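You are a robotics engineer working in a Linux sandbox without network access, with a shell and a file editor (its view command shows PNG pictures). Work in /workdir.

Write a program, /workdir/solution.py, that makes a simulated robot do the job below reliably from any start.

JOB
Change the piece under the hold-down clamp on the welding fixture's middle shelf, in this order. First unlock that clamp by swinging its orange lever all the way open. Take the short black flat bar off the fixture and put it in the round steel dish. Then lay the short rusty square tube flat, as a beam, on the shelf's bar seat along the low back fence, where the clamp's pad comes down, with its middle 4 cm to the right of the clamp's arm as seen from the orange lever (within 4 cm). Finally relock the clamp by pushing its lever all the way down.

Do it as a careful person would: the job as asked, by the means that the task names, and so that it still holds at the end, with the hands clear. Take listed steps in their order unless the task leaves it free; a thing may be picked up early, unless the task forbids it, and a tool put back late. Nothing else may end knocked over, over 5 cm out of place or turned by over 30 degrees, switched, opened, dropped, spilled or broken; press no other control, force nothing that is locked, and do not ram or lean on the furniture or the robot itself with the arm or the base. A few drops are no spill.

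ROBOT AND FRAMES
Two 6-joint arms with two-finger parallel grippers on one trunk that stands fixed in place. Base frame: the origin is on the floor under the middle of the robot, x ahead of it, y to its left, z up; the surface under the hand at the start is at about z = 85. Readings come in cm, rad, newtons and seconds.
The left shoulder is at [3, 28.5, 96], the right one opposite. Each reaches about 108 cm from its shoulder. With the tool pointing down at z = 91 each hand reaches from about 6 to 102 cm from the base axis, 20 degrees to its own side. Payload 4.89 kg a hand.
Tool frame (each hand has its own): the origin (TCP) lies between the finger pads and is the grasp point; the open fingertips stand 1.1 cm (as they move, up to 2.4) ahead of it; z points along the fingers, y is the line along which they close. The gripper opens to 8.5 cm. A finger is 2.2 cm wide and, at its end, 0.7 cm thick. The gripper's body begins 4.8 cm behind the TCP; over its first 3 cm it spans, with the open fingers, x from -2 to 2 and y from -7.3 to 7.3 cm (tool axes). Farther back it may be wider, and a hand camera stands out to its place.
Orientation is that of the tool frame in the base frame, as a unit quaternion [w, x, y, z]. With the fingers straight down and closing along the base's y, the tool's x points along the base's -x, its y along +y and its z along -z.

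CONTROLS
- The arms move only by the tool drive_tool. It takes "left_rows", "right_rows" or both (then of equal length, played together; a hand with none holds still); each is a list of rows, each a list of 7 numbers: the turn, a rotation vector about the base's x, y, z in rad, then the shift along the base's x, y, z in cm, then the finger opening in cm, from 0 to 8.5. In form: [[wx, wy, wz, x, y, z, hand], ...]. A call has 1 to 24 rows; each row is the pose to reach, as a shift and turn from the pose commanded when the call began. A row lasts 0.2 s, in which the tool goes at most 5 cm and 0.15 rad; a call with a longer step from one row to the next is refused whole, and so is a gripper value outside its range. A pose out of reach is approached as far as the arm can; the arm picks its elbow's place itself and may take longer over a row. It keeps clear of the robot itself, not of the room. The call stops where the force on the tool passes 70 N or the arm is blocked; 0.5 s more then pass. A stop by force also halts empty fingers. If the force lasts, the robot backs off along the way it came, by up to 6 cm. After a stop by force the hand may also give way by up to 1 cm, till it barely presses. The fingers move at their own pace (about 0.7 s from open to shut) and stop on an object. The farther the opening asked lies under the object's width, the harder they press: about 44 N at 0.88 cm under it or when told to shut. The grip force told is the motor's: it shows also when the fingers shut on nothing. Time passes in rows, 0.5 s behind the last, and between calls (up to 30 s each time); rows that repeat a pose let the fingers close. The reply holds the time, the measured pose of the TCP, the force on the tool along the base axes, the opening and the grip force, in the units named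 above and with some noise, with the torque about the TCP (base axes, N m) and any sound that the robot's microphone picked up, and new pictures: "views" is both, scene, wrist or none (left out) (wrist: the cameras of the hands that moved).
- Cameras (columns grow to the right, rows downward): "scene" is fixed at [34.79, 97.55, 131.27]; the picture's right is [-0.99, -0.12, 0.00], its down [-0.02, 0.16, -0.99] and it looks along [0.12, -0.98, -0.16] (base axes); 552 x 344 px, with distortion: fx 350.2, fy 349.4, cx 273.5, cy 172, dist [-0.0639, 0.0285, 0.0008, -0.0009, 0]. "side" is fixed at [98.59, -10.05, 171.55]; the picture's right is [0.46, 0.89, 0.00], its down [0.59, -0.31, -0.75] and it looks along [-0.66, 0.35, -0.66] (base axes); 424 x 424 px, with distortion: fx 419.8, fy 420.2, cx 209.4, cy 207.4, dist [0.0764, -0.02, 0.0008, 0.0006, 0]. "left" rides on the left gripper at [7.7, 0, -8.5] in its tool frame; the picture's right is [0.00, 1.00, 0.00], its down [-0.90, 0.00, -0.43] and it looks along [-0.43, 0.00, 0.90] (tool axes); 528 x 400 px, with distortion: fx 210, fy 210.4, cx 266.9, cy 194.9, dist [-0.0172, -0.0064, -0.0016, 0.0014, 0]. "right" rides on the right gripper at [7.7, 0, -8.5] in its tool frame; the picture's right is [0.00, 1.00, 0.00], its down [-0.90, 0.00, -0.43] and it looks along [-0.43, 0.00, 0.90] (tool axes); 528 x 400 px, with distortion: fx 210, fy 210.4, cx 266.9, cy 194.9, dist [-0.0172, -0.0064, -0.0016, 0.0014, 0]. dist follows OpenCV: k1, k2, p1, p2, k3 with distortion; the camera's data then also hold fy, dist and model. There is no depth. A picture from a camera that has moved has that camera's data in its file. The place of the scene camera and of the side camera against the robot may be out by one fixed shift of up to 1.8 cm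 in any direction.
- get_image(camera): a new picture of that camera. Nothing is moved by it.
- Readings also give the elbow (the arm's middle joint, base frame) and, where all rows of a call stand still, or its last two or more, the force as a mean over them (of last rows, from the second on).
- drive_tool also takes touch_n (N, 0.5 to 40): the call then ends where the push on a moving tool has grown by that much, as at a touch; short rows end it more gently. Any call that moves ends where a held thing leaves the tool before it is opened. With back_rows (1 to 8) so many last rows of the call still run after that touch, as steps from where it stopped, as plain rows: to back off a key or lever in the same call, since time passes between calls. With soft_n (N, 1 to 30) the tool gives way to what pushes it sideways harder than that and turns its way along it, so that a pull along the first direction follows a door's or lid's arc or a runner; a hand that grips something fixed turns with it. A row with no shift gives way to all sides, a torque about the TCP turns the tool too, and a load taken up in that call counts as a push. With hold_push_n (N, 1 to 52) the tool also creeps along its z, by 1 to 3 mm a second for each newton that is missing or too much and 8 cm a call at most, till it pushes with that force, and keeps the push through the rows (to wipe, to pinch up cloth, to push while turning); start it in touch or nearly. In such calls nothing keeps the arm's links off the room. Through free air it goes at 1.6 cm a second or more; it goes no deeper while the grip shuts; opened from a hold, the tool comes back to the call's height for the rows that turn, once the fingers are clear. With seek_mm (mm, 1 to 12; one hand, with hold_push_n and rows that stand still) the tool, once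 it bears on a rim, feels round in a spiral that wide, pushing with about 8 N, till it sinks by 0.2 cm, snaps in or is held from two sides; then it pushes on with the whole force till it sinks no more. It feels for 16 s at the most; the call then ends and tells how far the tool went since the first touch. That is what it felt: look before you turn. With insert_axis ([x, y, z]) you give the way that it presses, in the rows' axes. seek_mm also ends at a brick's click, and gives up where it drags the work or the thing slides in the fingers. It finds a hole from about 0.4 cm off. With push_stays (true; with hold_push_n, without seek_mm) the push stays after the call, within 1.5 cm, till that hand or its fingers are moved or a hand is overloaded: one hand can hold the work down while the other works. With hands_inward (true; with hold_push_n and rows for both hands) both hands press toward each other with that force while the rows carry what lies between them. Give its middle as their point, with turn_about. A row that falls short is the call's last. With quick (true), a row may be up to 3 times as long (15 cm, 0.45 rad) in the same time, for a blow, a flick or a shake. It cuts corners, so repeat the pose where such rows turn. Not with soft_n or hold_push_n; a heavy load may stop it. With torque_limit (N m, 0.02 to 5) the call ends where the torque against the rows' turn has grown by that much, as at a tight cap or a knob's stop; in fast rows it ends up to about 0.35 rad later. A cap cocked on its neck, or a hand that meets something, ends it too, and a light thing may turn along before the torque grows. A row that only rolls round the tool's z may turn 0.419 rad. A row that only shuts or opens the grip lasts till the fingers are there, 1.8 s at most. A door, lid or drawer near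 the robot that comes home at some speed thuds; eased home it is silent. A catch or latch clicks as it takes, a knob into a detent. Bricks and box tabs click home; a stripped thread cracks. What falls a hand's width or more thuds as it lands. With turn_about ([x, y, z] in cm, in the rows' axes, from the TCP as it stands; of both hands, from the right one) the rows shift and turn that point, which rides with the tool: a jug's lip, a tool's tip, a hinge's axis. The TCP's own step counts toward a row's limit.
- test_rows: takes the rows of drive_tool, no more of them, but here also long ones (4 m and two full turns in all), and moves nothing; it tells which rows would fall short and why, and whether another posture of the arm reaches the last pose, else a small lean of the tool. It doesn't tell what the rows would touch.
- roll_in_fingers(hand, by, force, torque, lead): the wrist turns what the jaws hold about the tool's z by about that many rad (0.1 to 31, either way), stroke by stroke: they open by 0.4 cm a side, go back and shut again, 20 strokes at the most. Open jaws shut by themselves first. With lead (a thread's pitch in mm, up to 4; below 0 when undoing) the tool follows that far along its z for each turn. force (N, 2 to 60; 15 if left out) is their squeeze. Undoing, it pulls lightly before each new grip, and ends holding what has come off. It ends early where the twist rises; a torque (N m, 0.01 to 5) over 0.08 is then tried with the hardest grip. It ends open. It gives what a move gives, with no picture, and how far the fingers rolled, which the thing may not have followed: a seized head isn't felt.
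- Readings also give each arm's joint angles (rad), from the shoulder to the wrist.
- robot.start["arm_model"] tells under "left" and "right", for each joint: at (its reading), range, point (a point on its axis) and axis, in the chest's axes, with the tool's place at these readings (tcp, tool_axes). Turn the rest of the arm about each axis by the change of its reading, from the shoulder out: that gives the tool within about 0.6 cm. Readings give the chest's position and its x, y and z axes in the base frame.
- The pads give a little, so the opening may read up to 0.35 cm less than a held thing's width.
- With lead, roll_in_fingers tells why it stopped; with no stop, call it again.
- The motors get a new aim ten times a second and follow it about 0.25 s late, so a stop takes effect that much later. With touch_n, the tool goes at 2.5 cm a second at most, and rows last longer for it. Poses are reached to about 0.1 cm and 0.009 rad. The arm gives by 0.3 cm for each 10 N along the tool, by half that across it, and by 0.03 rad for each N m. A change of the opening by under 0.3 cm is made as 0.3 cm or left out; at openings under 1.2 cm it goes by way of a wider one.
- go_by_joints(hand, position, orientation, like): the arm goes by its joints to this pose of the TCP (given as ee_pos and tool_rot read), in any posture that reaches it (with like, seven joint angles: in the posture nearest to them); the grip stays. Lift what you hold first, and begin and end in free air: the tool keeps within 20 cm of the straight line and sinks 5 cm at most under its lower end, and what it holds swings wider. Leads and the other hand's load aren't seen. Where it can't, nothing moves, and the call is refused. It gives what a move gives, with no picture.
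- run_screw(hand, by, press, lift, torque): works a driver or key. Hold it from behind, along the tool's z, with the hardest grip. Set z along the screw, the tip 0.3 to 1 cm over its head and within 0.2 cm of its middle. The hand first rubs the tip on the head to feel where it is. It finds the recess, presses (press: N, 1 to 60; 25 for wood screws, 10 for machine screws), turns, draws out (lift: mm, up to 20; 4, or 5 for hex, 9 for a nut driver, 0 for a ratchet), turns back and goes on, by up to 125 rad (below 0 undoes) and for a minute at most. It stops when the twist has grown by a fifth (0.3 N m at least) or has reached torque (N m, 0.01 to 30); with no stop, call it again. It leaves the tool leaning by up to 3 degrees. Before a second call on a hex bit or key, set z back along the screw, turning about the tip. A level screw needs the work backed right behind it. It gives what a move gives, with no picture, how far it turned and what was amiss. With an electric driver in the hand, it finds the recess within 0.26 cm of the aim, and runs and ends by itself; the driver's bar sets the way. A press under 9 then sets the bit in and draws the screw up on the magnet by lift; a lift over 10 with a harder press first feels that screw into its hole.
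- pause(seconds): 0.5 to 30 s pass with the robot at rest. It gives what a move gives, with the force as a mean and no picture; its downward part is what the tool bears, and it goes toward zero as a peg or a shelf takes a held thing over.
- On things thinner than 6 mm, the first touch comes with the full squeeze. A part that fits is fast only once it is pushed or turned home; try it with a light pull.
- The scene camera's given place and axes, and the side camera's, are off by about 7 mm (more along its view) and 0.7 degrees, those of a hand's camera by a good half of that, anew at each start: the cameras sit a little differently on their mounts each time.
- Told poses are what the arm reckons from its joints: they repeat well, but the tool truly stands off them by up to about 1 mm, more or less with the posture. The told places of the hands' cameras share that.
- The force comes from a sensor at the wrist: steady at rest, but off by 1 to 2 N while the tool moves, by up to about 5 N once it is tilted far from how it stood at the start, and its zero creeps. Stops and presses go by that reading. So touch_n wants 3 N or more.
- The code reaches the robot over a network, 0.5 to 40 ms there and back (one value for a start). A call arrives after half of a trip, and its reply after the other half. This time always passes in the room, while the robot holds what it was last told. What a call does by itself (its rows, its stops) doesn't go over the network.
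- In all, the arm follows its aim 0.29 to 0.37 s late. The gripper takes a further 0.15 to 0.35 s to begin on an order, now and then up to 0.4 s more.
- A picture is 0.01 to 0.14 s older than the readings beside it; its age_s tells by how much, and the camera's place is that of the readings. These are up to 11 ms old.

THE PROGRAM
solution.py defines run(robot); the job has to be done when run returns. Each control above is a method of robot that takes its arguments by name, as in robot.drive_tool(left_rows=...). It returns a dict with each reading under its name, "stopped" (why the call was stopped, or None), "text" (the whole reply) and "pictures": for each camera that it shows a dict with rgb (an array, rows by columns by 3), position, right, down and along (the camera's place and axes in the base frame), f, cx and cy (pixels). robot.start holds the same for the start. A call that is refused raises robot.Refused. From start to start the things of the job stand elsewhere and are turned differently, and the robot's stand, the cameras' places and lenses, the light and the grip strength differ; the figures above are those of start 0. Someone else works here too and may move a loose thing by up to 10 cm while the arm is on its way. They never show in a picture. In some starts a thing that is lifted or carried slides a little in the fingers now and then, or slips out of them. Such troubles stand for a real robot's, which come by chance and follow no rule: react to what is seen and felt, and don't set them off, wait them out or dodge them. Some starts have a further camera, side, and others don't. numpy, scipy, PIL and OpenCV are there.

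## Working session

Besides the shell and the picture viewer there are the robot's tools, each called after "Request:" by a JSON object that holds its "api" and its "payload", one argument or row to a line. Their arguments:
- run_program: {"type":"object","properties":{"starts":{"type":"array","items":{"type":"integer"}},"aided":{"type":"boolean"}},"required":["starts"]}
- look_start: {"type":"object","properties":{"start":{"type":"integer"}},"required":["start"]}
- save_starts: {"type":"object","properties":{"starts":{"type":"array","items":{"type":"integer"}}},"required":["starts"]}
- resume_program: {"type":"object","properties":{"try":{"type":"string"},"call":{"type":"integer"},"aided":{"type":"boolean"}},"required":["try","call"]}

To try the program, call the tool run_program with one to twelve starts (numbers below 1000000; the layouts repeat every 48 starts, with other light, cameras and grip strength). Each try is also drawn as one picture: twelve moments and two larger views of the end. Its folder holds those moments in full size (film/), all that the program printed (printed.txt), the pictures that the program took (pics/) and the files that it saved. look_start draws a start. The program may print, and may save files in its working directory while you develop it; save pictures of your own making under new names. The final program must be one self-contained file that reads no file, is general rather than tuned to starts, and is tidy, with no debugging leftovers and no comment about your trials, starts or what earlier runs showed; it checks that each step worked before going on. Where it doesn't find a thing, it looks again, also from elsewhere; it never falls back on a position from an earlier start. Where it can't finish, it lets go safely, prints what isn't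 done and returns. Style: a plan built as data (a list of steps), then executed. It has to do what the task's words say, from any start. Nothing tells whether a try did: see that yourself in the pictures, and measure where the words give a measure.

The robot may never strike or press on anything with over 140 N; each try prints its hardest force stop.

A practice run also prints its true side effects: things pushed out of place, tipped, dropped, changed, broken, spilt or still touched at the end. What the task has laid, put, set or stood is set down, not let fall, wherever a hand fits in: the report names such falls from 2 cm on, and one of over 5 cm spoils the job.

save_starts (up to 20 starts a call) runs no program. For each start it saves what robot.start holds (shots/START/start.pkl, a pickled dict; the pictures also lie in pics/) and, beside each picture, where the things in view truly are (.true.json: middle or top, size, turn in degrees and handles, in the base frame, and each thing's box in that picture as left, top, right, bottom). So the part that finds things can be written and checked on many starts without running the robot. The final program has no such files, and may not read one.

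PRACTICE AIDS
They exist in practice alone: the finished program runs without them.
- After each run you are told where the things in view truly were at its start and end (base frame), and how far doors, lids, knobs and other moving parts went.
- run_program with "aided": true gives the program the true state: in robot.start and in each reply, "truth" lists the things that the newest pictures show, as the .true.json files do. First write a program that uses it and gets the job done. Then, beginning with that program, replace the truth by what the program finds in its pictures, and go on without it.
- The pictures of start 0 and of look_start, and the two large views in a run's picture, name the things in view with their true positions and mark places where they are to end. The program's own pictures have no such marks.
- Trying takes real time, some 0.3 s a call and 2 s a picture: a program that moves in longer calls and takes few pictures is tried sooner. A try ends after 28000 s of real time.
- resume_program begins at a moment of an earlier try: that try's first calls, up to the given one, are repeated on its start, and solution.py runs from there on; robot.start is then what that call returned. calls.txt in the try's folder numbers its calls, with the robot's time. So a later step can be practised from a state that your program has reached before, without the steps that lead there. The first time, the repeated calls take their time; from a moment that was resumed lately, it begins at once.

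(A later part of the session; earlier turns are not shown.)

Request:
{"api": "run_program", "payload": {
  "starts": [1155,1192,1158,1180,1198,1170,1157,1165,1199,1228]
}}

```text
start 1155: the program ran to its end; ended at 391 s after 152 calls; force stops 0; side effects: none; picture: runs/052_start1155/film.png
truly, at the start (base frame, cm): middle clamp lever middle [77.8, 13.8, 116.8], turned to -0.0 degrees (shut 0.0, open 58.0); flat bar middle [94.0, 10.0, 112.9], turned -90.0 degrees; steel parts dish middle [65.4, -9.2, 87.1], turned 141.0 degrees; rusty tube end middle [70.4, 14.7, 86.3], turned 80.0 degrees; crossbar seat top [95.4, 15.1, 112.3], turned -90.0 degrees
truly, at the end (base frame, cm): middle clamp lever middle [77.8, 13.8, 116.8], turned to -0.0 degrees (shut 0.0, open 58.0); flat bar middle [64.7, -9.5, 87.4], turned 117.0 degrees; steel parts dish middle [65.4, -9.2, 87.1], turned 141.0 degrees; rusty tube end middle [95.3, 9.9, 113.6], turned -91.0 degrees; crossbar seat top [95.4, 15.1, 112.3], turned -90.0 degrees
truly, parts that move: middle clamp lever turns from 0 (shut) to 58 (open) degrees: -0 at the start, -0 to 57.9 on the way, -0 at the end; middle clamp bar turns from -1 (shut) to 82 (open) degrees: -0 at the start, -0 to 79.5 on the way, 0 at the end; right clamp bar turns from -1 (shut) to 82 (open) degrees: 0 at the start, 0 to 0 on the way, -0 at the end; right push clamp plunger slides from -1 (shut) to 14 (open) mm: 0 at the start, 0 to 0 on the way, -0 at the end; right push clamp lever turns from 0 (shut) to 98 (open) degrees: 0 at the start, 0 to 0 on the way, 0 at the end; right clamp lever turns from 0 (shut) to 58 (open) degrees: -0 at the start, -0 to -0 on the way, 0 at the end; left clamp bar turns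 from -1 (shut) to 82 (open) degrees: 0 at the start, 0 to 0 on the way, -0 at the end; left push clamp lever turns from 0 (shut) to 98 (open) degrees: 98 at the start, 98 to 98 on the way, 98 at the end
clock 390.8 calls 152 cpu 44.8

start 1192: the program ran to its end; ended at 938 s after 365 calls; force stops 0; side effects: none; picture: runs/052_start1192/film.png
truly, at the start (base frame, cm): middle clamp lever middle [77.8, 13.8, 116.8], turned to -0.0 degrees (shut 0.0, open 58.0); flat bar middle [94.0, 10.0, 112.9], turned -90.0 degrees; steel parts dish middle [66.3, -23.9, 87.1], turned -9.0 degrees; rusty tube end middle [73.7, 21.9, 86.3], turned -89.0 degrees; crossbar seat top [95.4, 15.1, 112.3], turned -90.0 degrees
truly, at the end (base frame, cm): middle clamp lever middle [77.8, 13.8, 116.8], turned to -0.0 degrees (shut 0.0, open 58.0); flat bar middle [65.9, -24.2, 87.4], turned 116.0 degrees; steel parts dish middle [66.3, -23.9, 87.1], turned -9.0 degrees; rusty tube end middle [94.8, 8.6, 113.6], turned 87.0 degrees; crossbar seat top [95.4, 15.1, 112.3], turned -90.0 degrees
truly, parts that move: middle clamp lever turns from 0 (shut) to 58 (open) degrees: -0 at the start, -0 to 57.8 on the way, -0 at the end; middle clamp bar turns from -1 (shut) to 82 (open) degrees: -0 at the start, -0.1 to 79.2 on the way, 0 at the end; right clamp bar turns from -1 (shut) to 82 (open) degrees: 0 at the start, 0 to 0 on the way, -0 at the end; right push clamp lever turns from 0 (shut) to 98 (open) degrees: 0 at the start, 0 to 0 on the way, 0 at the end; right clamp lever turns from 0 (shut) to 58 (open) degrees: -0 at the start, -0 to -0 on the way, 0 at the end; left clamp bar turns from -1 (shut) to 82 (open) degrees: 0 at the start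, 0 to 0 on the way, -0 at the end; left push clamp lever turns from 0 (shut) to 98 (open) degrees: 98 at the start, 98 to 98 on the way, 98 at the end; left push clamp plunger slides from -1 (shut) to 14 (open) mm: 12.1 at the start, 12.1 to 12.1 on the way, 12.1 at the end
Trying to lay the tube on the bar seat: the left arm was held up: stopped in row 11 (left hand): the held thing left the tool; the commanded pose is now the measured one.
The square tube slipped out of the left hand.
clock 937.8 calls 365 cpu 87.4

start 1158: the program ran to its end; ended at 384 s after 153 calls; force stops 0; side effects: none; picture: runs/052_start1158/film.png
truly, at the start (base frame, cm): middle clamp lever middle [72.8, 18.8, 116.8], turned to -0.0 degrees (shut 0.0, open 58.0); flat bar middle [89.0, 15.0, 112.9], turned -90.0 degrees; steel parts dish middle [57.2, -27.5, 87.1], turned 7.0 degrees; rusty tube end middle [60.8, 24.1, 86.3], turned -89.0 degrees; crossbar seat top [90.4, 20.1, 112.3], turned -90.0 degrees
truly, at the end (base frame, cm): middle clamp lever middle [72.8, 18.8, 116.8], turned to -0.0 degrees (shut 0.0, open 58.0); flat bar middle [56.9, -27.8, 87.3], turned 116.0 degrees; steel parts dish middle [57.3, -27.7, 87.1], turned 6.0 degrees; rusty tube end middle [90.4, 14.8, 113.6], turned -90.0 degrees; crossbar seat top [90.4, 20.1, 112.3], turned -90.0 degrees
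truly, parts that move: middle clamp lever turns from 0 (shut) to 58 (open) degrees: -0 at the start, -0 to 58 on the way, -0 at the end; middle clamp bar turns from -1 (shut) to 82 (open) degrees: -0 at the start, -0 to 79.8 on the way, 0 at the end; right clamp bar turns from -1 (shut) to 82 (open) degrees: 0 at the start, 0 to 0 on the way, -0 at the end; right push clamp lever turns from 0 (shut) to 98 (open) degrees: 0 at the start, 0 to 0 on the way, 0 at the end; right clamp lever turns from 0 (shut) to 58 (open) degrees: -0 at the start, -0 to -0 on the way, 0 at the end; left clamp bar turns from -1 (shut) to 82 (open) degrees: 0 at the start, 0 to 0 on the way, -0 at the end; left push clamp lever turns from 0 (shut) to 98 (open) degrees: 98 at the start, 98 to 98 on the way, 98 at the end; left clamp lever turns from 0 (shut) to 58 (open) degrees: 0 at the start, 0 to 0 on the way, 0 at the end
clock 383.8 calls 153 cpu 45.9

start 1180: the program ran to its end; ended at 378 s after 151 calls; force stops 0; side effects: none; picture: runs/052_start1180/film.png
truly, at the start (base frame, cm): middle clamp lever middle [72.8, 18.8, 116.8], turned to -0.0 degrees (shut 0.0, open 58.0); flat bar middle [89.0, 15.0, 112.9], turned -90.0 degrees; steel parts dish middle [60.8, -23.8, 87.1], turned -31.0 degrees; rusty tube end middle [60.1, 5.1, 86.3], turned 64.0 degrees; crossbar seat top [90.4, 20.1, 112.3], turned -90.0 degrees
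truly, at the end (base frame, cm): middle clamp lever middle [72.8, 18.8, 116.8], turned to -0.0 degrees (shut 0.0, open 58.0); flat bar middle [60.4, -24.0, 87.3], turned 117.0 degrees; steel parts dish middle [60.7, -23.8, 87.1], turned -31.0 degrees; rusty tube end middle [90.3, 14.9, 113.6], turned 89.0 degrees; crossbar seat top [90.4, 20.1, 112.3], turned -90.0 degrees
truly, parts that move: middle clamp lever turns from 0 (shut) to 58 (open) degrees: -0 at the start, -0 to 57.9 on the way, -0 at the end; middle clamp bar turns from -1 (shut) to 82 (open) degrees: -0 at the start, -0 to 79.6 on the way, 0 at the end; right clamp bar turns from -1 (shut) to 82 (open) degrees: 0 at the start, 0 to 0 on the way, -0 at the end; right push clamp lever turns from 0 (shut) to 98 (open) degrees: 0 at the start, 0 to 0 on the way, 0 at the end; right clamp lever turns from 0 (shut) to 58 (open) degrees: -0 at the start, -0 to -0 on the way, 0 at the end; left clamp bar turns from -1 (shut) to 82 (open) degrees: 0 at the start, 0 to 0 on the way, -0 at the end; left push clamp lever turns from 0 (shut) to 98 (open) degrees: 98 at the start, 98 to 98 on the way, 98 at the end; torch trigger slides from 0 (shut) to 5 (open) mm: -0 at the start, -0 to -0 on the way, -0 at the end
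clock 377.9 calls 151 cpu 41.6

start 1198: the program ran to its end; ended at 378 s after 149 calls; force stops 0; side effects: none; picture: runs/052_start1198/film.png
truly, at the start (base frame, cm): middle clamp lever middle [72.8, 18.8, 116.8], turned to -0.0 degrees (shut 0.0, open 58.0); flat bar middle [89.0, 15.0, 112.9], turned -90.0 degrees; steel parts dish middle [62.4, -18.2, 87.1], turned -112.0 degrees; rusty tube end middle [59.4, 19.9, 86.3], turned -9.0 degrees; crossbar seat top [90.4, 20.1, 112.3], turned -90.0 degrees
truly, at the end (base frame, cm): middle clamp lever middle [72.8, 18.8, 116.8], turned to -0.0 degrees (shut 0.0, open 58.0); flat bar middle [61.9, -18.5, 87.4], turned 118.0 degrees; steel parts dish middle [62.4, -18.2, 87.1], turned -112.0 degrees; rusty tube end middle [90.4, 14.7, 113.6], turned 90.0 degrees; crossbar seat top [90.4, 20.1, 112.3], turned -90.0 degrees
truly, parts that move: middle clamp lever turns from 0 (shut) to 58 (open) degrees: -0 at the start, -0 to 57.8 on the way, -0 at the end; middle clamp bar turns from -1 (shut) to 82 (open) degrees: -0 at the start, -0 to 79.3 on the way, 0 at the end; right clamp bar turns from -1 (shut) to 82 (open) degrees: 0 at the start, 0 to 0 on the way, -0 at the end; right push clamp lever turns from 0 (shut) to 98 (open) degrees: 0 at the start, 0 to 0 on the way, 0 at the end; right clamp lever turns from 0 (shut) to 58 (open) degrees: -0 at the start, -0 to -0 on the way, 0 at the end; left clamp bar turns from -1 (shut) to 82 (open) degrees: 0 at the start, 0 to 0 on the way, -0 at the end; left push clamp plunger slides from -1 (shut) to 14 (open) mm: 12.1 at the start, 12.1 to 12.1 on the way, 12.1 at the end; left push clamp lever turns from 0 (shut) to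 98 (open) degrees: 98 at the start, 98 to 98 on the way, 98 at the end
clock 378.1 calls 149 cpu 42.5

start 1170: the program ran to its end; ended at 343 s after 147 calls; force stops 0; side effects: none; picture: runs/052_start1170/film.png
truly, at the start (base frame, cm): middle clamp lever middle [72.8, 28.8, 116.8], turned to -0.0 degrees (shut 0.0, open 58.0); flat bar middle [89.0, 25.0, 112.9], turned -90.0 degrees; steel parts dish middle [58.7, -14.7, 87.1], turned -164.0 degrees; rusty tube end middle [60.1, 21.8, 86.3], turned 63.0 degrees; crossbar seat top [90.4, 30.1, 112.3], turned -90.0 degrees
truly, at the end (base frame, cm): middle clamp lever middle [72.8, 28.8, 116.8], turned to -0.0 degrees (shut 0.0, open 58.0); flat bar middle [58.4, -14.3, 87.3], turned -163.0 degrees; steel parts dish middle [58.5, -14.7, 87.1], turned -163.0 degrees; rusty tube end middle [90.2, 25.1, 113.6], turned 92.0 degrees; crossbar seat top [90.4, 30.1, 112.3], turned -90.0 degrees
truly, parts that move: middle clamp lever turns from 0 (shut) to 58 (open) degrees: -0 at the start, -0 to 57.7 on the way, -0 at the end; middle clamp bar turns from -1 (shut) to 82 (open) degrees: -0 at the start, -0 to 78.8 on the way, 0 at the end; right clamp bar turns from -1 (shut) to 82 (open) degrees: 0 at the start, 0 to 0 on the way, -0 at the end; right push clamp lever turns from 0 (shut) to 98 (open) degrees: 0 at the start, 0 to 0 on the way, 0 at the end; right clamp lever turns from 0 (shut) to 58 (open) degrees: -0 at the start, -0 to -0 on the way, 0 at the end; left clamp bar turns from -1 (shut) to 82 (open) degrees: 0 at the start, 0 to 0 on the way, -0 at the end; left push clamp lever turns from 0 (shut) to 98 (open) degrees: 98 at the start, 98 to 98 on the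 way, 98 at the end; torch trigger slides from 0 (shut) to 5 (open) mm: -0 at the start, -0 to -0 on the way, -0 at the end
clock 343.0 calls 147 cpu 41.5

start 1157: the program ran to its end; ended at 395 s after 157 calls; force stops 0; side effects: none; picture: runs/052_start1157/film.png
truly, at the start (base frame, cm): middle clamp lever middle [67.8, 13.8, 116.8], turned to -0.0 degrees (shut 0.0, open 58.0); flat bar middle [84.0, 10.0, 112.9], turned -90.0 degrees; steel parts dish middle [58.5, -32.0, 87.1], turned -109.0 degrees; rusty tube end middle [58.1, 19.5, 86.3], turned 162.0 degrees; crossbar seat top [85.4, 15.1, 112.3], turned -90.0 degrees; right clamp bar middle [81.3, -16.0, 138.7], turned to 0.0 degrees (shut -1.0, open 82.0)
truly, at the end (base frame, cm): middle clamp lever middle [67.8, 13.8, 116.8], turned to -0.0 degrees (shut 0.0, open 58.0); flat bar middle [58.4, -31.7, 87.3], turned -164.0 degrees; steel parts dish middle [58.5, -32.0, 87.1], turned -108.0 degrees; rusty tube end middle [85.4, 9.8, 113.6], turned -90.0 degrees; crossbar seat top [85.4, 15.1, 112.3], turned -90.0 degrees
truly, parts that move: middle clamp lever turns from 0 (shut) to 58 (open) degrees: -0 at the start, -0 to 57.8 on the way, -0 at the end; right clamp bar turns from -1 (shut) to 82 (open) degrees: 0 at the start, 0 to 0 on the way, -0 at the end; middle clamp bar turns from -1 (shut) to 82 (open) degrees: -0 at the start, -0 to 79.4 on the way, 0 at the end; right push clamp lever turns from 0 (shut) to 98 (open) degrees: 0 at the start, 0 to 0 on the way, 0 at the end; right clamp lever turns from 0 (shut) to 58 (open) degrees: -0 at the start, -0 to -0 on the way, 0 at the end; left clamp bar turns from -1 (shut) to 82 (open) degrees: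 0 at the start, 0 to 0 on the way, -0 at the end; left push clamp lever turns from 0 (shut) to 98 (open) degrees: 98 at the start, 98 to 98 on the way, 98 at the end; left clamp lever turns from 0 (shut) to 58 (open) degrees: 0 at the start, 0 to 0 on the way, 0 at the end
clock 395.3 calls 157 cpu 47.4

start 1165: the program ran to its end; ended at 407 s after 159 calls; force stops 0; side effects: none; picture: runs/052_start1165/film.png
truly, at the start (base frame, cm): middle clamp lever middle [62.8, 8.8, 116.8], turned to -0.0 degrees (shut 0.0, open 58.0); flat bar middle [79.0, 5.0, 112.9], turned -90.0 degrees; steel parts dish middle [49.9, -9.3, 87.1], turned -126.0 degrees; rusty tube end middle [52.6, 17.2, 86.3], turned 0.0 degrees; crossbar seat top [80.4, 10.1, 112.3], turned -90.0 degrees; right clamp bar middle [76.3, -21.0, 138.7], turned to 0.0 degrees (shut -1.0, open 82.0)
truly, at the end (base frame, cm): middle clamp lever middle [62.8, 8.8, 116.8], turned to -0.0 degrees (shut 0.0, open 58.0); flat bar middle [49.4, -9.4, 87.4], turned -102.0 degrees; steel parts dish middle [49.9, -9.4, 87.1], turned -126.0 degrees; rusty tube end middle [80.4, 4.6, 113.6], turned 90.0 degrees; crossbar seat top [80.4, 10.1, 112.3], turned -90.0 degrees; left clamp bar middle [76.3, 41.2, 138.1], turned to -0.0 degrees (shut -1.0, open 82.0); left push clamp lever middle [77.1, 43.6, 133.6], turned to 98.0 degrees (shut 0.0, open 98.0)
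truly, parts that move: middle clamp lever turns from 0 (shut) to 58 (open) degrees: -0 at the start, -0 to 58 on the way, -0 at the end; right clamp bar turns from -1 (shut) to 82 (open) degrees: 0 at the start, 0 to 0 on the way, -0 at the end; middle clamp bar turns from -1 (shut) to 82 (open) degrees: -0 at the start, -0 to 79.8 on the way, 0 at the end; right push clamp plunger slides from -1 (shut) to 14 (open) mm: 0 at the start, 0 to 0 on the way, -0 at the end; right push clamp lever turns from 0 (shut) to 98 (open) degrees: 0 at the start, 0 to 0 on the way, 0 at the end; right clamp lever turns from 0 (shut) to 58 (open) degrees: -0 at the start, -0 to -0 on the way, 0 at the end; left clamp bar turns from -1 (shut) to 82 (open) degrees: 0 at the start, 0 to 0 on the way, -0 at the end; left push clamp lever turns from 0 (shut) to 98 (open) degrees: 98 at the start, 98 to 98 on the way, 98 at the end
clock 406.7 calls 159 cpu 50.2

start 1199: the program ran to its end; ended at 318 s after 132 calls; force stops 0; side effects: none; picture: runs/052_start1199/film.png
truly, at the start (base frame, cm): middle clamp lever middle [42.8, 18.8, 116.8], turned to -0.0 degrees (shut 0.0, open 58.0); flat bar middle [59.0, 15.0, 112.9], turned -90.0 degrees; steel parts dish middle [32.3, -25.7, 87.1], turned -145.0 degrees; rusty tube end middle [39.2, 10.7, 86.3], turned 107.0 degrees; crossbar seat top [60.4, 20.1, 112.3], turned -90.0 degrees; right clamp bar middle [56.3, -11.0, 138.7], turned to 0.0 degrees (shut -1.0, open 82.0); right push clamp lever middle [59.7, -18.6, 133.5], turned to 0.0 degrees (shut 0.0, open 98.0); right clamp lever middle [57.9, -24.5, 138.7], turned to -0.0 degrees (shut 0.0, open 58.0); middle clamp bar middle [56.4, 18.8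, 118.2], turned to -0.0 degrees (shut -1.0, open 82.0); left clamp bar middle [56.3, 51.2, 138.1], turned to 0.0 degrees (shut -1.0, open 82.0); foot plate middle [60.9, -7.6, 104.8], turned -90.0 degrees; left push clamp lever middle [57.1, 53.6, 133.6], turned to 98.0 degrees (shut 0.0, open 98.0); left push clamp plunger middle [61.1, 52.0, 133.6], slid to 1.21 (shut -0.1, open 1.4); welding fixture middle [58.7, 19.8, 115.6], turned -90.0 degrees
truly, at the end (base frame, cm): middle clamp lever middle [42.8, 18.8, 116.8], turned to -0.0 degrees (shut 0.0, open 58.0); flat bar middle [32.3, -25.7, 87.2], turned -1.0 degrees; steel parts dish middle [32.3, -25.7, 87.1], turned -145.0 degrees; rusty tube end middle [60.3, 15.0, 113.6], turned -90.0 degrees; crossbar seat top [60.4, 20.1, 112.3], turned -90.0 degrees; left clamp bar middle [56.3, 51.2, 138.1], turned to -0.0 degrees (shut -1.0, open 82.0); left push clamp lever middle [57.1, 53.6, 133.6], turned to 98.0 degrees (shut 0.0, open 98.0); left push clamp plunger middle [61.1, 52.0, 133.6], slid to 1.21 (shut -0.1, open 1.4); left clamp lever middle [57.9, 64.7, 138.1], turned to 0.0 degrees (shut 0.0, open 58.0); right clamp lever middle [57.9, -24.5, 138.7], turned to 0.0 degrees (shut 0.0, open 58.0); right push clamp lever middle [59.7, -18.6, 133.5], turned to 0.0 degrees (shut 0.0, open 98.0); foot plate middle [60.4, 46.8, 104.8], turned -90.0 degrees; middle clamp bar middle [56.4, 18.8, 118.2], turned to 0.0 degrees (shut -1.0, open 82.0); foot plate middle [27.4, -45.0, 91.3], turned -90.0 degrees; foot plate middle [28.3, -45.2, 90.7], turned -90.0 degrees; right clamp bar middle [56.3, -11.0, 138.7], turned to -0.0 degrees (shut -1.0, open 82.0)
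truly, parts that move: middle clamp lever turns from 0 (shut) to 58 (open) degrees: -0 at the start, -0 to 57.7 on the way, -0 at the end; right clamp bar turns from -1 (shut) to 82 (open) degrees: 0 at the start, 0 to 0 on the way, -0 at the end; right push clamp lever turns from 0 (shut) to 98 (open) degrees: 0 at the start, 0 to 0 on the way, 0 at the end; right clamp lever turns from 0 (shut) to 58 (open) degrees: -0 at the start, -0 to -0 on the way, 0 at the end; middle clamp bar turns from -1 (shut) to 82 (open) degrees: -0 at the start, -0 to 79.1 on the way, 0 at the end; left clamp bar turns from -1 (shut) to 82 (open) degrees: 0 at the start, 0 to 0 on the way, -0 at the end; left push clamp lever turns from 0 (shut) to 98 (open) degrees: 98 at the start, 98 to 98 on the way, 98 at the end; left push clamp plunger slides from -1 (shut) to 14 (open) mm: 12.1 at the start, 12.1 to 12.1 on the way, 12.1 at the end
clock 318.0 calls 132 cpu 44.7

start 1228: the program ran to its end; ended at 389 s after 157 calls; force stops 0; side effects: none; picture: runs/052_start1228/film.png
truly, at the start (base frame, cm): middle clamp lever middle [72.8, 18.8, 116.8], turned to -0.0 degrees (shut 0.0, open 58.0); flat bar middle [89.0, 15.0, 112.9], turned -90.0 degrees; steel parts dish middle [60.8, -23.8, 87.1], turned -31.0 degrees; rusty tube end middle [60.1, 5.1, 86.3], turned 63.0 degrees; crossbar seat top [90.4, 20.1, 112.3], turned -90.0 degrees
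truly, at the end (base frame, cm): middle clamp lever middle [72.8, 18.8, 116.8], turned to -0.0 degrees (shut 0.0, open 58.0); flat bar middle [60.7, -24.0, 87.3], turned 117.0 degrees; steel parts dish middle [60.9, -23.9, 87.1], turned -31.0 degrees; rusty tube end middle [90.4, 15.1, 113.6], turned 90.0 degrees; crossbar seat top [90.4, 20.1, 112.3], turned -90.0 degrees
truly, parts that move: middle clamp lever turns from 0 (shut) to 58 (open) degrees: -0 at the start, -0 to 57.7 on the way, -0 at the end; middle clamp bar turns from -1 (shut) to 82 (open) degrees: -0 at the start, -0 to 78.9 on the way, 0 at the end; right clamp bar turns from -1 (shut) to 82 (open) degrees: 0 at the start, 0 to 0 on the way, -0 at the end; right push clamp lever turns from 0 (shut) to 98 (open) degrees: 0 at the start, 0 to 0 on the way, 0 at the end; right clamp lever turns from 0 (shut) to 58 (open) degrees: -0 at the start, -0 to -0 on the way, 0 at the end; left clamp bar turns from -1 (shut) to 82 (open) degrees: 0 at the start, 0 to 0 on the way, -0 at the end; left push clamp plunger slides from -1 (shut) to 14 (open) mm: 12.1 at the start, 12.1 to 12.1 on the way, 12.1 at the end; left push clamp lever turns from 0 (shut) to 98 (open) degrees: 98 at the start, 98 to 98 on the way, 98 at the end
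clock 389.0 calls 157 cpu 45.0
```

```bash
cd /workdir; ls; ls runs | tail -15; grep -v "route\|look" runs/052_start1192/log.txt | head -150
```

```text
dev
pics
runs
shots
solution.py
start0
047_start1132
048_start1132
049_start1132
050_start1132
051_start1132
052_start1155
052_start1157
052_start1158
052_start1165
052_start1170
052_start1180
052_start1192
052_start1198
052_start1199
052_start1228
    travel [5] right at [ 33.01 -47.98 133.99] err [ 0.01  0.02 -0.01] F [ 0.5 -0.4  0.2] w 8.53 z [-0.  0. -1.] clk 4.0
    travel [6] left at [ 33.96  19.97 142.06] err [-0.04 -0.03  0.06] F [ 1.3  0.  -0.6] w 8.53 z [ 0.42  0.   -0.91] clk 5.8
    travel [8] left at [-27.47   4.3   -3.78] err [ 0.03  0.02 -0.07] F [ 0.5 -0.4  0.3] w 8.53 z [ 0.26 -0.   -0.97] clk 10.1
    travel [10] left at [-20.2  -13.99  -2.  ] err [0.02 0.01 0.03] F [0.1 0.  0.1] w 8.53 z [-0.  0. -1.] clk 13.5
    travel [12] left at [-27.54 -34.29  -3.7 ] err [-0.04 -0.02  0.01] F [1.  0.3 0.1] w 8.53 z [ 0.26 -0.   -0.96] clk 16.9
    travel [14] left at [-7.13 -7.96  5.32] err [ 0.07  0.05 -0.04] F [1.6 0.1 0.7] w 8.53 z [ 0.66  0.34 -0.66] clk 21.0
    travel [16] left at [-4.8  -1.34  8.43] err [-0.01 -0.02  0.  ] F [1.4 0.  0.3] w 8.53 z [ 0.5   0.   -0.87] clk 25.8
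Done: find the fixture.
    travel [18] left at [-13.06  -4.83  14.81] err [-0.09 -0.03  0.01] F [1.  0.1 0.1] w 8.53 z [ 0.47  0.34 -0.81] clk 44.3
    fingers 4.0 [21] left at [-13.05  -4.8   14.8 ] err [-0.08  0.   -0.  ] F [1.39 0.26 0.09] w 4.05 ff 0.1
    travel [23] left at [-17.57   0.02  -1.17] err [0.08 0.02 0.01] F [3.3 0.6 0.2] w 4.05 z [ 0.98  0.01 -0.21] clk 53.1
    feel False [24] left at [-10.81  -0.06  -2.64] err [-0.01 -0.06 -0.  ] F [2.91 0.55 0.4 ] w 4.05
    fingers 0.0 [26] left at [-10.82  -0.1   -2.64] err [-0.02 -0.1  -0.  ] F [ 3.13 -1.3   0.56] w 1.16 ff 35.0
    feel False [27] left at [-8.66 -0.07  7.17] err [-0.18 -0.07 -0.01] F [-4.87 -1.57 -1.89] w 1.16
      [28] stop: stopped in row 15 (left hand): touch [] F [-3.3, 0.2, -1.5] at [-8.06 -0.08  7.75]
    feel True [28] left at [-8.06 -0.08  7.75] err [0. 0. 0.] F [-3.3  0.2 -1.5] w 1.16
    fingers 4.0 [30] left at [-8.05 -0.08  7.76] err [0. 0. 0.] F [ 0.27 -0.31 -0.62] w 4.0 ff 0.1
    feel False [31] left at [-10.    -0.02  14.36] err [ 0.11  0.07 -0.09] F [ 0.68 -0.26 -0.36] w 4.0
    fingers 8.5 [34] left at [-13.04  -4.8   14.85] err [0. 0. 0.] F [1.19 0.05 0.03] w 8.53 ff 0.1
    travel [34] left at [-13.04  -4.8   14.85] err [0. 0. 0.] F [1.19 0.05 0.03] w 8.53 z [ 0.46  0.34 -0.82] clk 83.8
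Done: unlock the middle clamp.
    travel [36] left at [-1.15 -7.01  3.92] err [0.02 0.03 0.01] F [1.2 0.4 0.5] w 8.53 z [ 0.67  0.34 -0.66] clk 86.4
    PUSH flat bar [ 9.06 -3.79 -6.2 ] [ 0.01 -2.81 -0.  ] ('left', 'z', array([ 0.49, -0.83, -0.26]), 'x', array([ 0.13, -0.22,  0.97]))
    fingers 0.0 [39] left at [-1.15 -7.    3.92] err [0.02 0.04 0.01] F [1.34 0.33 0.38] w 0.0 ff 28.3
    travel [42] left at [ 5.56 11.38 -3.12] err [ 0.   -0.08 -0.01] F [ 2.1  0.  -0.5] w 0.0 z [ 0.48 -0.84 -0.26] clk 99.7
    feel False [43] left at [ 8.49  6.4  -4.64] err [ 0.03 -0.05  0.03] F [ 2.39  0.11 -0.08] w 0.0
    feel False [44] left at [ 8.48  1.65 -4.68] err [ 0.    0.01 -0.01] F [2.53 1.62 0.84] w 0.0
    feel False [45] left at [ 8.49  2.79 -4.73] err [ 0.01 -0.06 -0.05] F [ 2.55 -0.33 -0.19] w 0.0
    feel False [46] left at [ 5.56  7.82 -3.14] err [-0.   -0.04 -0.01] F [ 2.53 -0.21 -0.39] w 0.0
    fingers 8.5 [51] left at [ 1.77 -6.13  6.52] err [0. 0. 0.] F [1.42 0.07 0.06] w 8.53 ff 0.0
    travel [51] left at [ 1.77 -6.13  6.52] err [0. 0. 0.] F [1.42 0.07 0.06] w 8.53 z [ 0.51  0.   -0.86] clk 127.9
    LIFT flat bar [ 8.92 -6.57 -6.2 ] left grip [-4.5   2.37 -0.  ] z [ 0.39 -0.92  0.  ] spot [-18.45 -37.49 -30.43]
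    fingers 3.4 [54] left at [ 1.77 -6.14  6.52] err [ 0.   -0.01  0.  ] F [1.38 0.07 0.09] w 3.44 ff 0.0
    travel [57] left at [  1.01 -14.03  -6.28] err [-0.01  0.02 -0.08] F [3.  1.1 1.2] w 3.44 z [ 0.92  0.39 -0.  ] clk 137.9
    feel False [58] left at [  6.45 -11.05  -6.23] err [-0.07  0.   -0.03] F [3.05 1.02 0.62] w 3.44
    fingers 0.0 [60] left at [  6.45 -11.08  -6.1 ] err [-0.07 -0.03  0.1 ] F [3.3  0.64 3.44] w 1.2 ff 34.8
    feel False [62] left at [  5.84 -11.99  -4.26] err [ 0.02  0.06 -0.06] F [ 3.31  1.32 -2.98] w 1.2
    feel False [63] left at [  0.05 -15.59  -3.7 ] err [ 0.03 -0.04  0.  ] F [ 3.48  1.52 -2.88] w 1.2
    travel [66] left at [-21.82 -34.17 -13.73] err [-0.03  0.06 -0.01] F [ 1.7  0.  -3.8] w 1.2 z [ 0.61 -0.09 -0.78] clk 163.5
    feel False [68] left at [-21.89 -34.14 -13.55] err [-0.04  0.02 -0.04] F [ 2.04 -0.2  -3.73] w 1.2
    feel False [69] left at [-21.84 -34.17 -25.55] err [ 0.01 -0.   -0.04] F [ 1.74 -0.17 -3.35] w 1.2
    feel False [70] left at [-21.89 -34.1  -27.74] err [-0.04  0.06 -0.03] F [ 1.51 -0.14 -3.25] w 1.2
      [71] stop: stopped in row 11 (left hand): touch [] F [1.4, -0.5, -1.7] at [-21.91 -34.09 -28.66]
    feel True [71] left at [-21.91 -34.09 -28.66] err [0. 0. 0.] F [ 1.4 -0.5 -1.7] w 1.2
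    fingers 2.2 [73] left at [-21.92 -34.1  -28.67] err [0. 0. 0.] F [ 1.14 -0.93 -0.04] w 2.16 ff 0.4
    feel False [74] left at [-23.55 -33.65 -26.56] err [0.06 0.01 0.05] F [ 1.77 -0.09 -0.6 ] w 2.16
    feel False [75] left at [-23.56 -33.69 -20.32] err [ 0.05 -0.03 -0.01] F [ 1.66 -0.04 -0.76] w 2.16
    fingers 8.5 [78] left at [-22.28 -37.41 -13.73] err [0. 0. 0.] F [ 0.44  0.22 -0.45] w 8.53 ff 0.1
    travel [78] left at [-22.28 -37.41 -13.73] err [0. 0. 0.] F [ 0.44  0.22 -0.45] w 8.53 z [ 0.26 -0.   -0.97] clk 195.9
Done: put the flat bar in the dish.
    travel [80] left at [-15.54   7.93 -15.69] err [ 0.01 -0.04  0.  ] F [ 0.6 -0.7 -0.4] w 8.53 z [ 0.26  0.   -0.96] clk 203.5
    LIFT square tube [-11.47   8.17 -32.85] left grip [ 5.   -0.    1.57] z [-0.34  0.   -0.94] spot [10.4  -6.6  -5.47]
    fingers 4.7 [83] left at [-15.54   7.93 -15.69] err [ 0.01 -0.04  0.  ] F [ 0.3  -0.74 -0.15] w 4.72 ff 0.1
    travel [84] left at [-11.58  14.09 -22.41] err [-0.05  0.    0.03] F [-0.5 -0.6 -0.1] w 4.72 z [ 0.   -0.34 -0.94] clk 213.1
    feel False [87] left at [-11.35  13.91 -28.74] err [-0.02  0.01  0.  ] F [-0.21 -0.22  0.05] w 4.72
    feel False [88] left at [-11.33  12.99 -31.28] err [-0.01  0.01  0.  ] F [-0.06  0.03  0.08] w 4.72
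    fingers 0.0 [90] left at [-11.33  12.99 -31.28] err [-0.01  0.01  0.  ] F [-0.19  0.41  0.04] w 2.56 ff 34.6
    feel False [92] left at [-11.38  12.98 -28.54] err [-0.06  0.    0.04] F [-0.32 -0.25 -2.39] w 2.56
    feel False [93] left at [-11.35  12.97 -22.26] err [-0.03 -0.01  0.02] F [-0.03 -0.01 -2.12] w 2.56
      [96] stop: stopped in row 11 (left hand): the held thing left the tool ['heard: thud'] F [2.0, 0.0, 0.0] at [ -7.69  -9.77 -13.1 ]
Trying to lay the tube on the bar seat: the left arm was held up: stopped in row 11 (left hand): the held thing left the tool; the commanded pose is now the measured one.
The square tube slipped out of the left hand.
    fingers 8.5 [100] left at [-27.53   4.31  -3.71] err [0. 0. 0.] F [ 0.66 -0.2  -0.13] w 8.53 ff 0.1
    travel [100] left at [-27.53   4.31  -3.71] err [0. 0. 0.] F [ 0.66 -0.2  -0.13] w 8.53 z [ 0.25  0.   -0.97] clk 249.8
    travel [102] left at [-20.27 -14.06  -2.08] err [-0.05 -0.06 -0.05] F [-0.2  0.6 -0.2] w 8.53 z [ 0.  0. -1.] clk 253.4
    travel [104] left at [-27.43 -34.24  -3.64] err [0.07 0.04 0.07] F [ 0.7  0.4 -0.3] w 8.53 z [ 0.26  0.   -0.97] clk 256.9
    travel [106] left at [ -9.73  -5.59 -16.49] err [0.04 0.03 0.02] F [ 0.3 -0.1 -0.1] w 8.53 z [ 0.5   0.   -0.86] clk 266.4
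    travel [108] left at [-13.56  -5.31 -19.3 ] err [-0.07 -0.02 -0.02] F [2.3 0.2 0.2] w 8.53 z [ 0.71 -0.   -0.71] clk 270.6
   PLAN square tube left grip [ 4.5  -0.    1.58] z [-0.45  0.   -0.89] spot [-19.   -12.   -32.85]
    LIFT square tube [ -1.34  -5.72 -32.05] left grip [ 4.5  -0.    1.58] z [-0.45  0.   -0.89] spot [-19.   -12.   -32.85]
    fingers 4.7 [111] left at [-13.55  -5.3  -19.3 ] err [-0.06 -0.01 -0.02] F [2.06 0.16 0.2 ] w 4.72 ff 0.0
    travel [112] left at [ -5.1   -0.9  -22.45] err [ 0.02 -0.01 -0.02] F [ 1.1 -0.3 -0.2] w 4.72 z [ 0.41 -0.39 -0.82] clk 286.4
    feel False [115] left at [ -5.25  -1.04 -28.77] err [ 0.02 -0.1  -0.03] F [ 1.13 -0.14  0.01] w 4.72
    feel False [116] left at [ -4.15  -2.01 -30.95] err [ 0.01 -0.05  0.02] F [ 0.7  -0.12 -0.49] w 4.72
    fingers 0.0 [118] left at [ -4.14  -2.   -30.94] err [ 0.02 -0.04  0.03] F [ 0.49 -0.18 -0.45] w 2.56 ff 34.6
    feel False [120] left at [ -4.15  -2.01 -28.31] err [ 0.01 -0.05 -0.04] F [ 0.98 -0.34 -2.64] w 2.56
    feel False [121] left at [ -4.15  -2.04 -21.99] err [ 0.01 -0.08 -0.02] F [ 1.04 -0.32 -2.57] w 2.56
    travel [123] left at [-18.99  -7.44 -22.27] err [0.01 0.06 0.  ] F [ 0.8 -0.3 -1.9] w 2.56 z [ 0.01 -0.46 -0.89] clk 308.5
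    feel False [125] left at [-19.    -7.07 -20.69] err [-0.    0.05  0.01] F [ 0.16 -0.56 -2.48] w 2.56
    feel False [126] left at [-18.99  -7.08 -26.98] err [0.01 0.04 0.02] F [ 0.13 -0.56 -1.9 ] w 2.56
    feel False [127] left at [-18.99  -7.12 -29.17] err [ 0.01 -0.    0.03] F [-0.3 -0.2 -1.7] w 2.56
      [128] stop: stopped in row 10 (left hand): touch [] F [-0.5, -0.6, 0.7] at [-18.99  -7.05 -30.06]
    feel True [128] left at [-18.99  -7.05 -30.06] err [0. 0. 0.] F [-0.5 -0.6  0.7] w 2.56
    fingers 3.5 [130] left at [-18.99  -7.06 -30.05] err [0. 0. 0.] F [ 0.35 -0.31 -0.29] w 3.49 ff 0.1
    feel False [131] left at [-19.01  -5.59 -27.8 ] err [ 0.    0.04 -0.04] F [-0.18 -0.75 -0.37] w 3.49
    feel False [132] left at [-19.04  -5.67 -21.47] err [-0.03 -0.04 -0.01] F [ 0.   -0.13 -0.82] w 3.49
    fingers 8.5 [136] left at [-18.23 -11.95 -15.51] err [0. 0. 0.] F [-0.26  0.06 -0.48] w 8.53 ff 0.0
    travel [136] left at [-18.23 -11.95 -15.51] err [0. 0. 0.] F [-0.26  0.06 -0.48] w 8.53 z [-0.  0. -1.] clk 340.0
    LIFT square tube [-19.19 -11.59 -32.85] left grip [ 5.   -0.    1.57] z [-0.34  0.   -0.94] spot [10.4  -6.6  -5.47]
    fingers 4.7 [139] left at [-18.23 -11.95 -15.51] err [0. 0. 0.] F [-0.22  0.04 -0.5 ] w 4.72 ff 0.0
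    travel [140] left at [-19.13  -5.7  -22.49] err [-0.   -0.03 -0.05] F [-0.3 -0.6  0.2] w 4.72 z [-0.   -0.34 -0.94] clk 350.9
    feel False [143] left at [-18.96  -5.62 -28.79] err [-0.01 -0.02 -0.05] F [ 0.05 -0.24 -0.2 ] w 4.72
    feel False [144] left at [-19.03  -6.51 -31.33] err [-0.06  0.02 -0.05] F [-0.2  -0.09 -0.08] w 4.72
    fingers 0.0 [146] left at [-19.03  -6.5  -31.32] err [-0.06  0.03 -0.04] F [-0.22 -0.04  0.09] w 2.56 ff 34.9
    feel False [148] left at [-18.99  -6.5  -28.62] err [-0.02  0.03 -0.04] F [-0.12 -0.23 -2.51] w 2.56
    feel False [149] left at [-19.01  -6.52 -22.34] err [-0.04  0.01 -0.06] F [-0.06 -0.56 -2.38] w 2.56
    travel [154] left at [  2.31 -16.13  -3.07] err [-0.03 -0.03  0.01] F [ 3.1  1.4 -1.8] w 2.52 z [0.94 0.35 0.07] clk 385.3
    feel False [156] left at [  1.99 -16.7   -3.1 ] err [-0.03 -0.04 -0.  ] F [ 3.46  1.53 -1.06] w 2.52
    feel False [157] left at [  7.27 -13.25  -3.55] err [-0.56 -0.09  0.05] F [ 2.8  1.  -1.3] w 2.52
    feel False [158] left at [  7.35 -12.28  -5.04] err [-0.58 -0.12  0.06] F [ 3.07  1.21 -1.23] w 2.52
      [159] stop: stopped in row 7 (left hand): touch [] F [3.4, 1.1, 1.0] at [  7.33 -12.33  -5.46]
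    feel True [159] left at [  7.33 -12.33  -5.46] err [0. 0. 0.] F [3.4 1.1 1. ] w 2.52
    feel False [161] left at [  8.07 -12.3   -5.34] err [ 0.05  0.03 -0.03] F [ 3.1   1.08 -1.07] w 2.52
    fingers 3.5 [164] left at [  7.9  -12.32  -5.41] err [0. 0. 0.] F [3.19 1.36 0.65] w 3.49 ff 0.1
    feel False [165] left at [  2.47 -15.31  -5.4 ] err [0.04 0.02 0.01] F [3.38 1.59 0.19] w 3.49
    fingers 8.5 [168] left at [-4.72 -7.86  9.21] err [0. 0. 0.] F [ 1.78  0.18 -0.31] w 8.53 ff 0.1
    travel [168] left at [-4.72 -7.86  9.21] err [0. 0. 0.] F [ 1.78  0.18 -0.31] w 8.53 z [ 0.71 -0.   -0.71] clk 414.1
    LIFT square tube [ 9.16 -6.94 -5.55] right grip [ 5.   -0.    1.57] z [-0.34  0.   -0.94] spot [10.32 -6.6  -5.39]
    fingers 4.7 [171] right at [-52.09 -61.85  14.89] err [-0.01  0.01 -0.01] F [ 0.88 -0.14  0.06] w 4.72 ff 0.2
    travel [173] left at [-51.96  34.14  14.87] err [ 0.    0.   -0.03] F [-0.1 -0.2 -0.5] w 8.53 z [ 0.01 -0.   -1.  ] clk 424.8
    travel [175] right at [  2.48 -15.06  -5.55] err [ 0.01 -0.02  0.  ] F [-1.1 -0.1  0.8] w 4.72 z [0.91 0.41 0.  ] clk 432.9
    feel False [176] right at [  7.99 -12.01  -5.54] err [0.02 0.03 0.01] F [-1.45  0.21  0.51] w 4.72
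    fingers 0.0 [178] right at [  7.99 -12.02  -5.56] err [ 0.02  0.02 -0.01] F [-1.24 -0.25  0.76] w 2.56 ff 34.7
    feel False [180] right at [  7.3  -13.03  -3.52] err [0.03 0.01 0.03] F [-0.86  0.48 -1.91] w 2.56
    feel False [181] right at [  1.53 -16.52  -3.03] err [0.06 0.02 0.02] F [-1.08 -0.12 -1.51] w 2.56
    travel [183] right at [  2.2  -16.14  -2.71] err [-0.07 -0.04 -0.04] F [-0.6  0.  -1.1] w 2.56 z [ 0.93  0.35 -0.13] clk 449.0
    feel False [185] right at [  1.87 -16.16  -2.65] err [-0.05 -0.02 -0.03] F [-0.66  0.27 -1.19] w 2.56
    feel False [186] right at [  7.68 -12.61  -3.14] err [-0.03  0.03 -0.02] F [-0.6   0.7  -1.57] w 2.56
    feel False [187] right at [  7.78 -11.64  -4.63] err [-0.03  0.   -0.01] F [-0.62  0.14 -0.93] w 2.56
      [188] stop: stopped in row 9 (right hand): touch [] F [-0.5, -0.1, 2.0] at [  7.74 -11.68  -5.3 ]
    feel True [188] right at [  7.74 -11.68  -5.3 ] err [0. 0. 0.] F [-0.5 -0.1  2. ] w 2.56
    feel False [190] right at [  8.46 -11.64  -5.19] err [ 0.03  0.04 -0.04] F [-0.97  0.28 -1.06] w 2.56
    fingers 3.5 [193] right at [  8.37 -11.63  -5.21] err [0. 0. 0.] F [-1.17  0.76  0.27] w 3.49 ff 0.0
    feel False [194] right at [  2.84 -14.75  -5.25] err [-0.   -0.06 -0.  ] F [-1.15  0.58  0.39] w 3.49
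    travel [196] right at [-52.1  -61.83  14.83] err [-0.02  0.03 -0.07] F [-0.1  0.4  0. ] w 3.49 z [ 0.   -0.01 -1.  ] clk 481.4
    travel [198] left at [-4.16 -7.71  9.  ] err [ 0.02 -0.02 -0.01] F [ 1.6 -0.1 -0.3] w 8.53 z [ 0.7   0.   -0.71] clk 489.9
    LIFT square tube [ 9.73 -6.69 -5.55] right grip [ 5.   -0.    1.58] z [-0.39  0.   -0.92] spot [10.32 -6.6  -5.39]
    travel [201] left at [-51.98  34.15  14.87] err [-0.02  0.01 -0.03] F [ 0.  -0.6 -0.2] w 8.53 z [-0. -0. -1.] clk 498.0
    fingers 4.7 [205] right at [  2.46 -14.62  -5.53] err [0. 0. 0.] F [-1.48 -0.45 -0.55] w 4.68 ff 0.1
    travel [205] right at [  2.46 -14.62  -5.53] err [0. 0. 0.] F [-1.48 -0.45 -0.55] w 4.68 z [ 0.94  0.35 -0.  ] clk 508.6
    feel False [206] right at [  7.97 -11.61  -5.56] err [ 0.02  0.01 -0.01] F [-1.15  0.35  0.51] w 4.68
    fingers 0.0 [208] right at [  7.98 -11.61  -5.6 ] err [ 0.03  0.01 -0.05] F [-0.72  0.17  0.87] w 2.56 ff 34.8
    feel False [210] right at [  7.27 -12.59  -3.56] err [ 0.02  0.03 -0.01] F [-0.66  0.63 -2.12] w 2.56
    feel False [211] right at [  1.49 -16.12  -3.03] err [ 0.04 -0.01  0.02] F [-0.64  0.42 -1.54] w 2.56
    travel [213] right at [  2.22 -16.16  -2.63] err [-0.04 -0.06  0.04] F [-1.6  0.5 -1.6] w 2.56 z [ 0.91  0.39 -0.13] clk 524.7
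    feel False [215] right at [  2.   -16.13  -2.65] err [-0.06 -0.03 -0.01] F [-0.54  0.45 -1.91] w 2.56
    feel False [216] right at [  7.84 -12.59  -3.19] err [-0.02  0.01 -0.05] F [-1.17  1.01 -0.86] w 2.56
    feel False [217] right at [  7.96 -11.62  -4.67] err [ 0.01 -0.02 -0.03] F [-1.01  0.87 -1.12] w 2.56
      [218] stop: stopped in row 9 (right hand): touch [] F [-0.7, 0.2, 1.4] at [  7.96 -11.63  -5.3 ]
    feel True [218] right at [  7.96 -11.63  -5.3 ] err [0. 0. 0.] F [-0.7  0.2  1.4] w 2.56
    feel False [220] right at [  8.6  -11.63  -5.21] err [-0.05 -0.   -0.06] F [-1.4   0.85 -0.86] w 2.56
    fingers 3.5 [223] right at [  8.52 -11.64  -5.28] err [0. 0. 0.] F [-1.59  0.57  0.9 ] w 3.49 ff 0.0
    feel False [224] right at [  3.05 -14.63  -5.23] err [-0.01  0.01  0.02] F [-0.88  0.42  0.43] w 3.49
    travel [226] right at [-52.07 -61.82  14.89] err [ 0.01  0.04 -0.01] F [0.6 0.5 0. ] w 3.49 z [ 0.01 -0.   -1.  ] clk 556.9
    travel [228] left at [-4.18 -7.74  8.97] err [-0.    0.01  0.01] F [ 1.3  0.3 -0.7] w 8.53 z [ 0.7   0.   -0.71] clk 565.4
    PUSH square tube [ 9.61 -6.52 -5.55] [-0.61  2.82  0.  ] ('right', 'z', array([ 0.82,  0.51, -0.26]), 'x', array([ 0.53, -0.85,  0.  ]))
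    fingers 0.0 [231] right at [-52.06 -61.82  14.89] err [ 0.02  0.04 -0.01] F [0.43 0.3  0.1 ] w 0.0 ff 27.9
    travel [233] left at [-51.95  34.14  14.92] err [0.01 0.   0.02] F [-0.1 -0.7 -0.7] w 8.53 z [-0. -0. -1.] clk 576.2
    travel [235] right at [  4.09 -19.77  -2.98] err [-0.04  0.01  0.03] F [-1.   0.4  0.5] w 0.0 z [ 0.82  0.51 -0.26] clk 583.9
    feel False [236] right at [  9.03 -16.73  -4.57] err [-0.01 -0.03 -0.01] F [-0.69  1.28 -0.13] w 0.0
```

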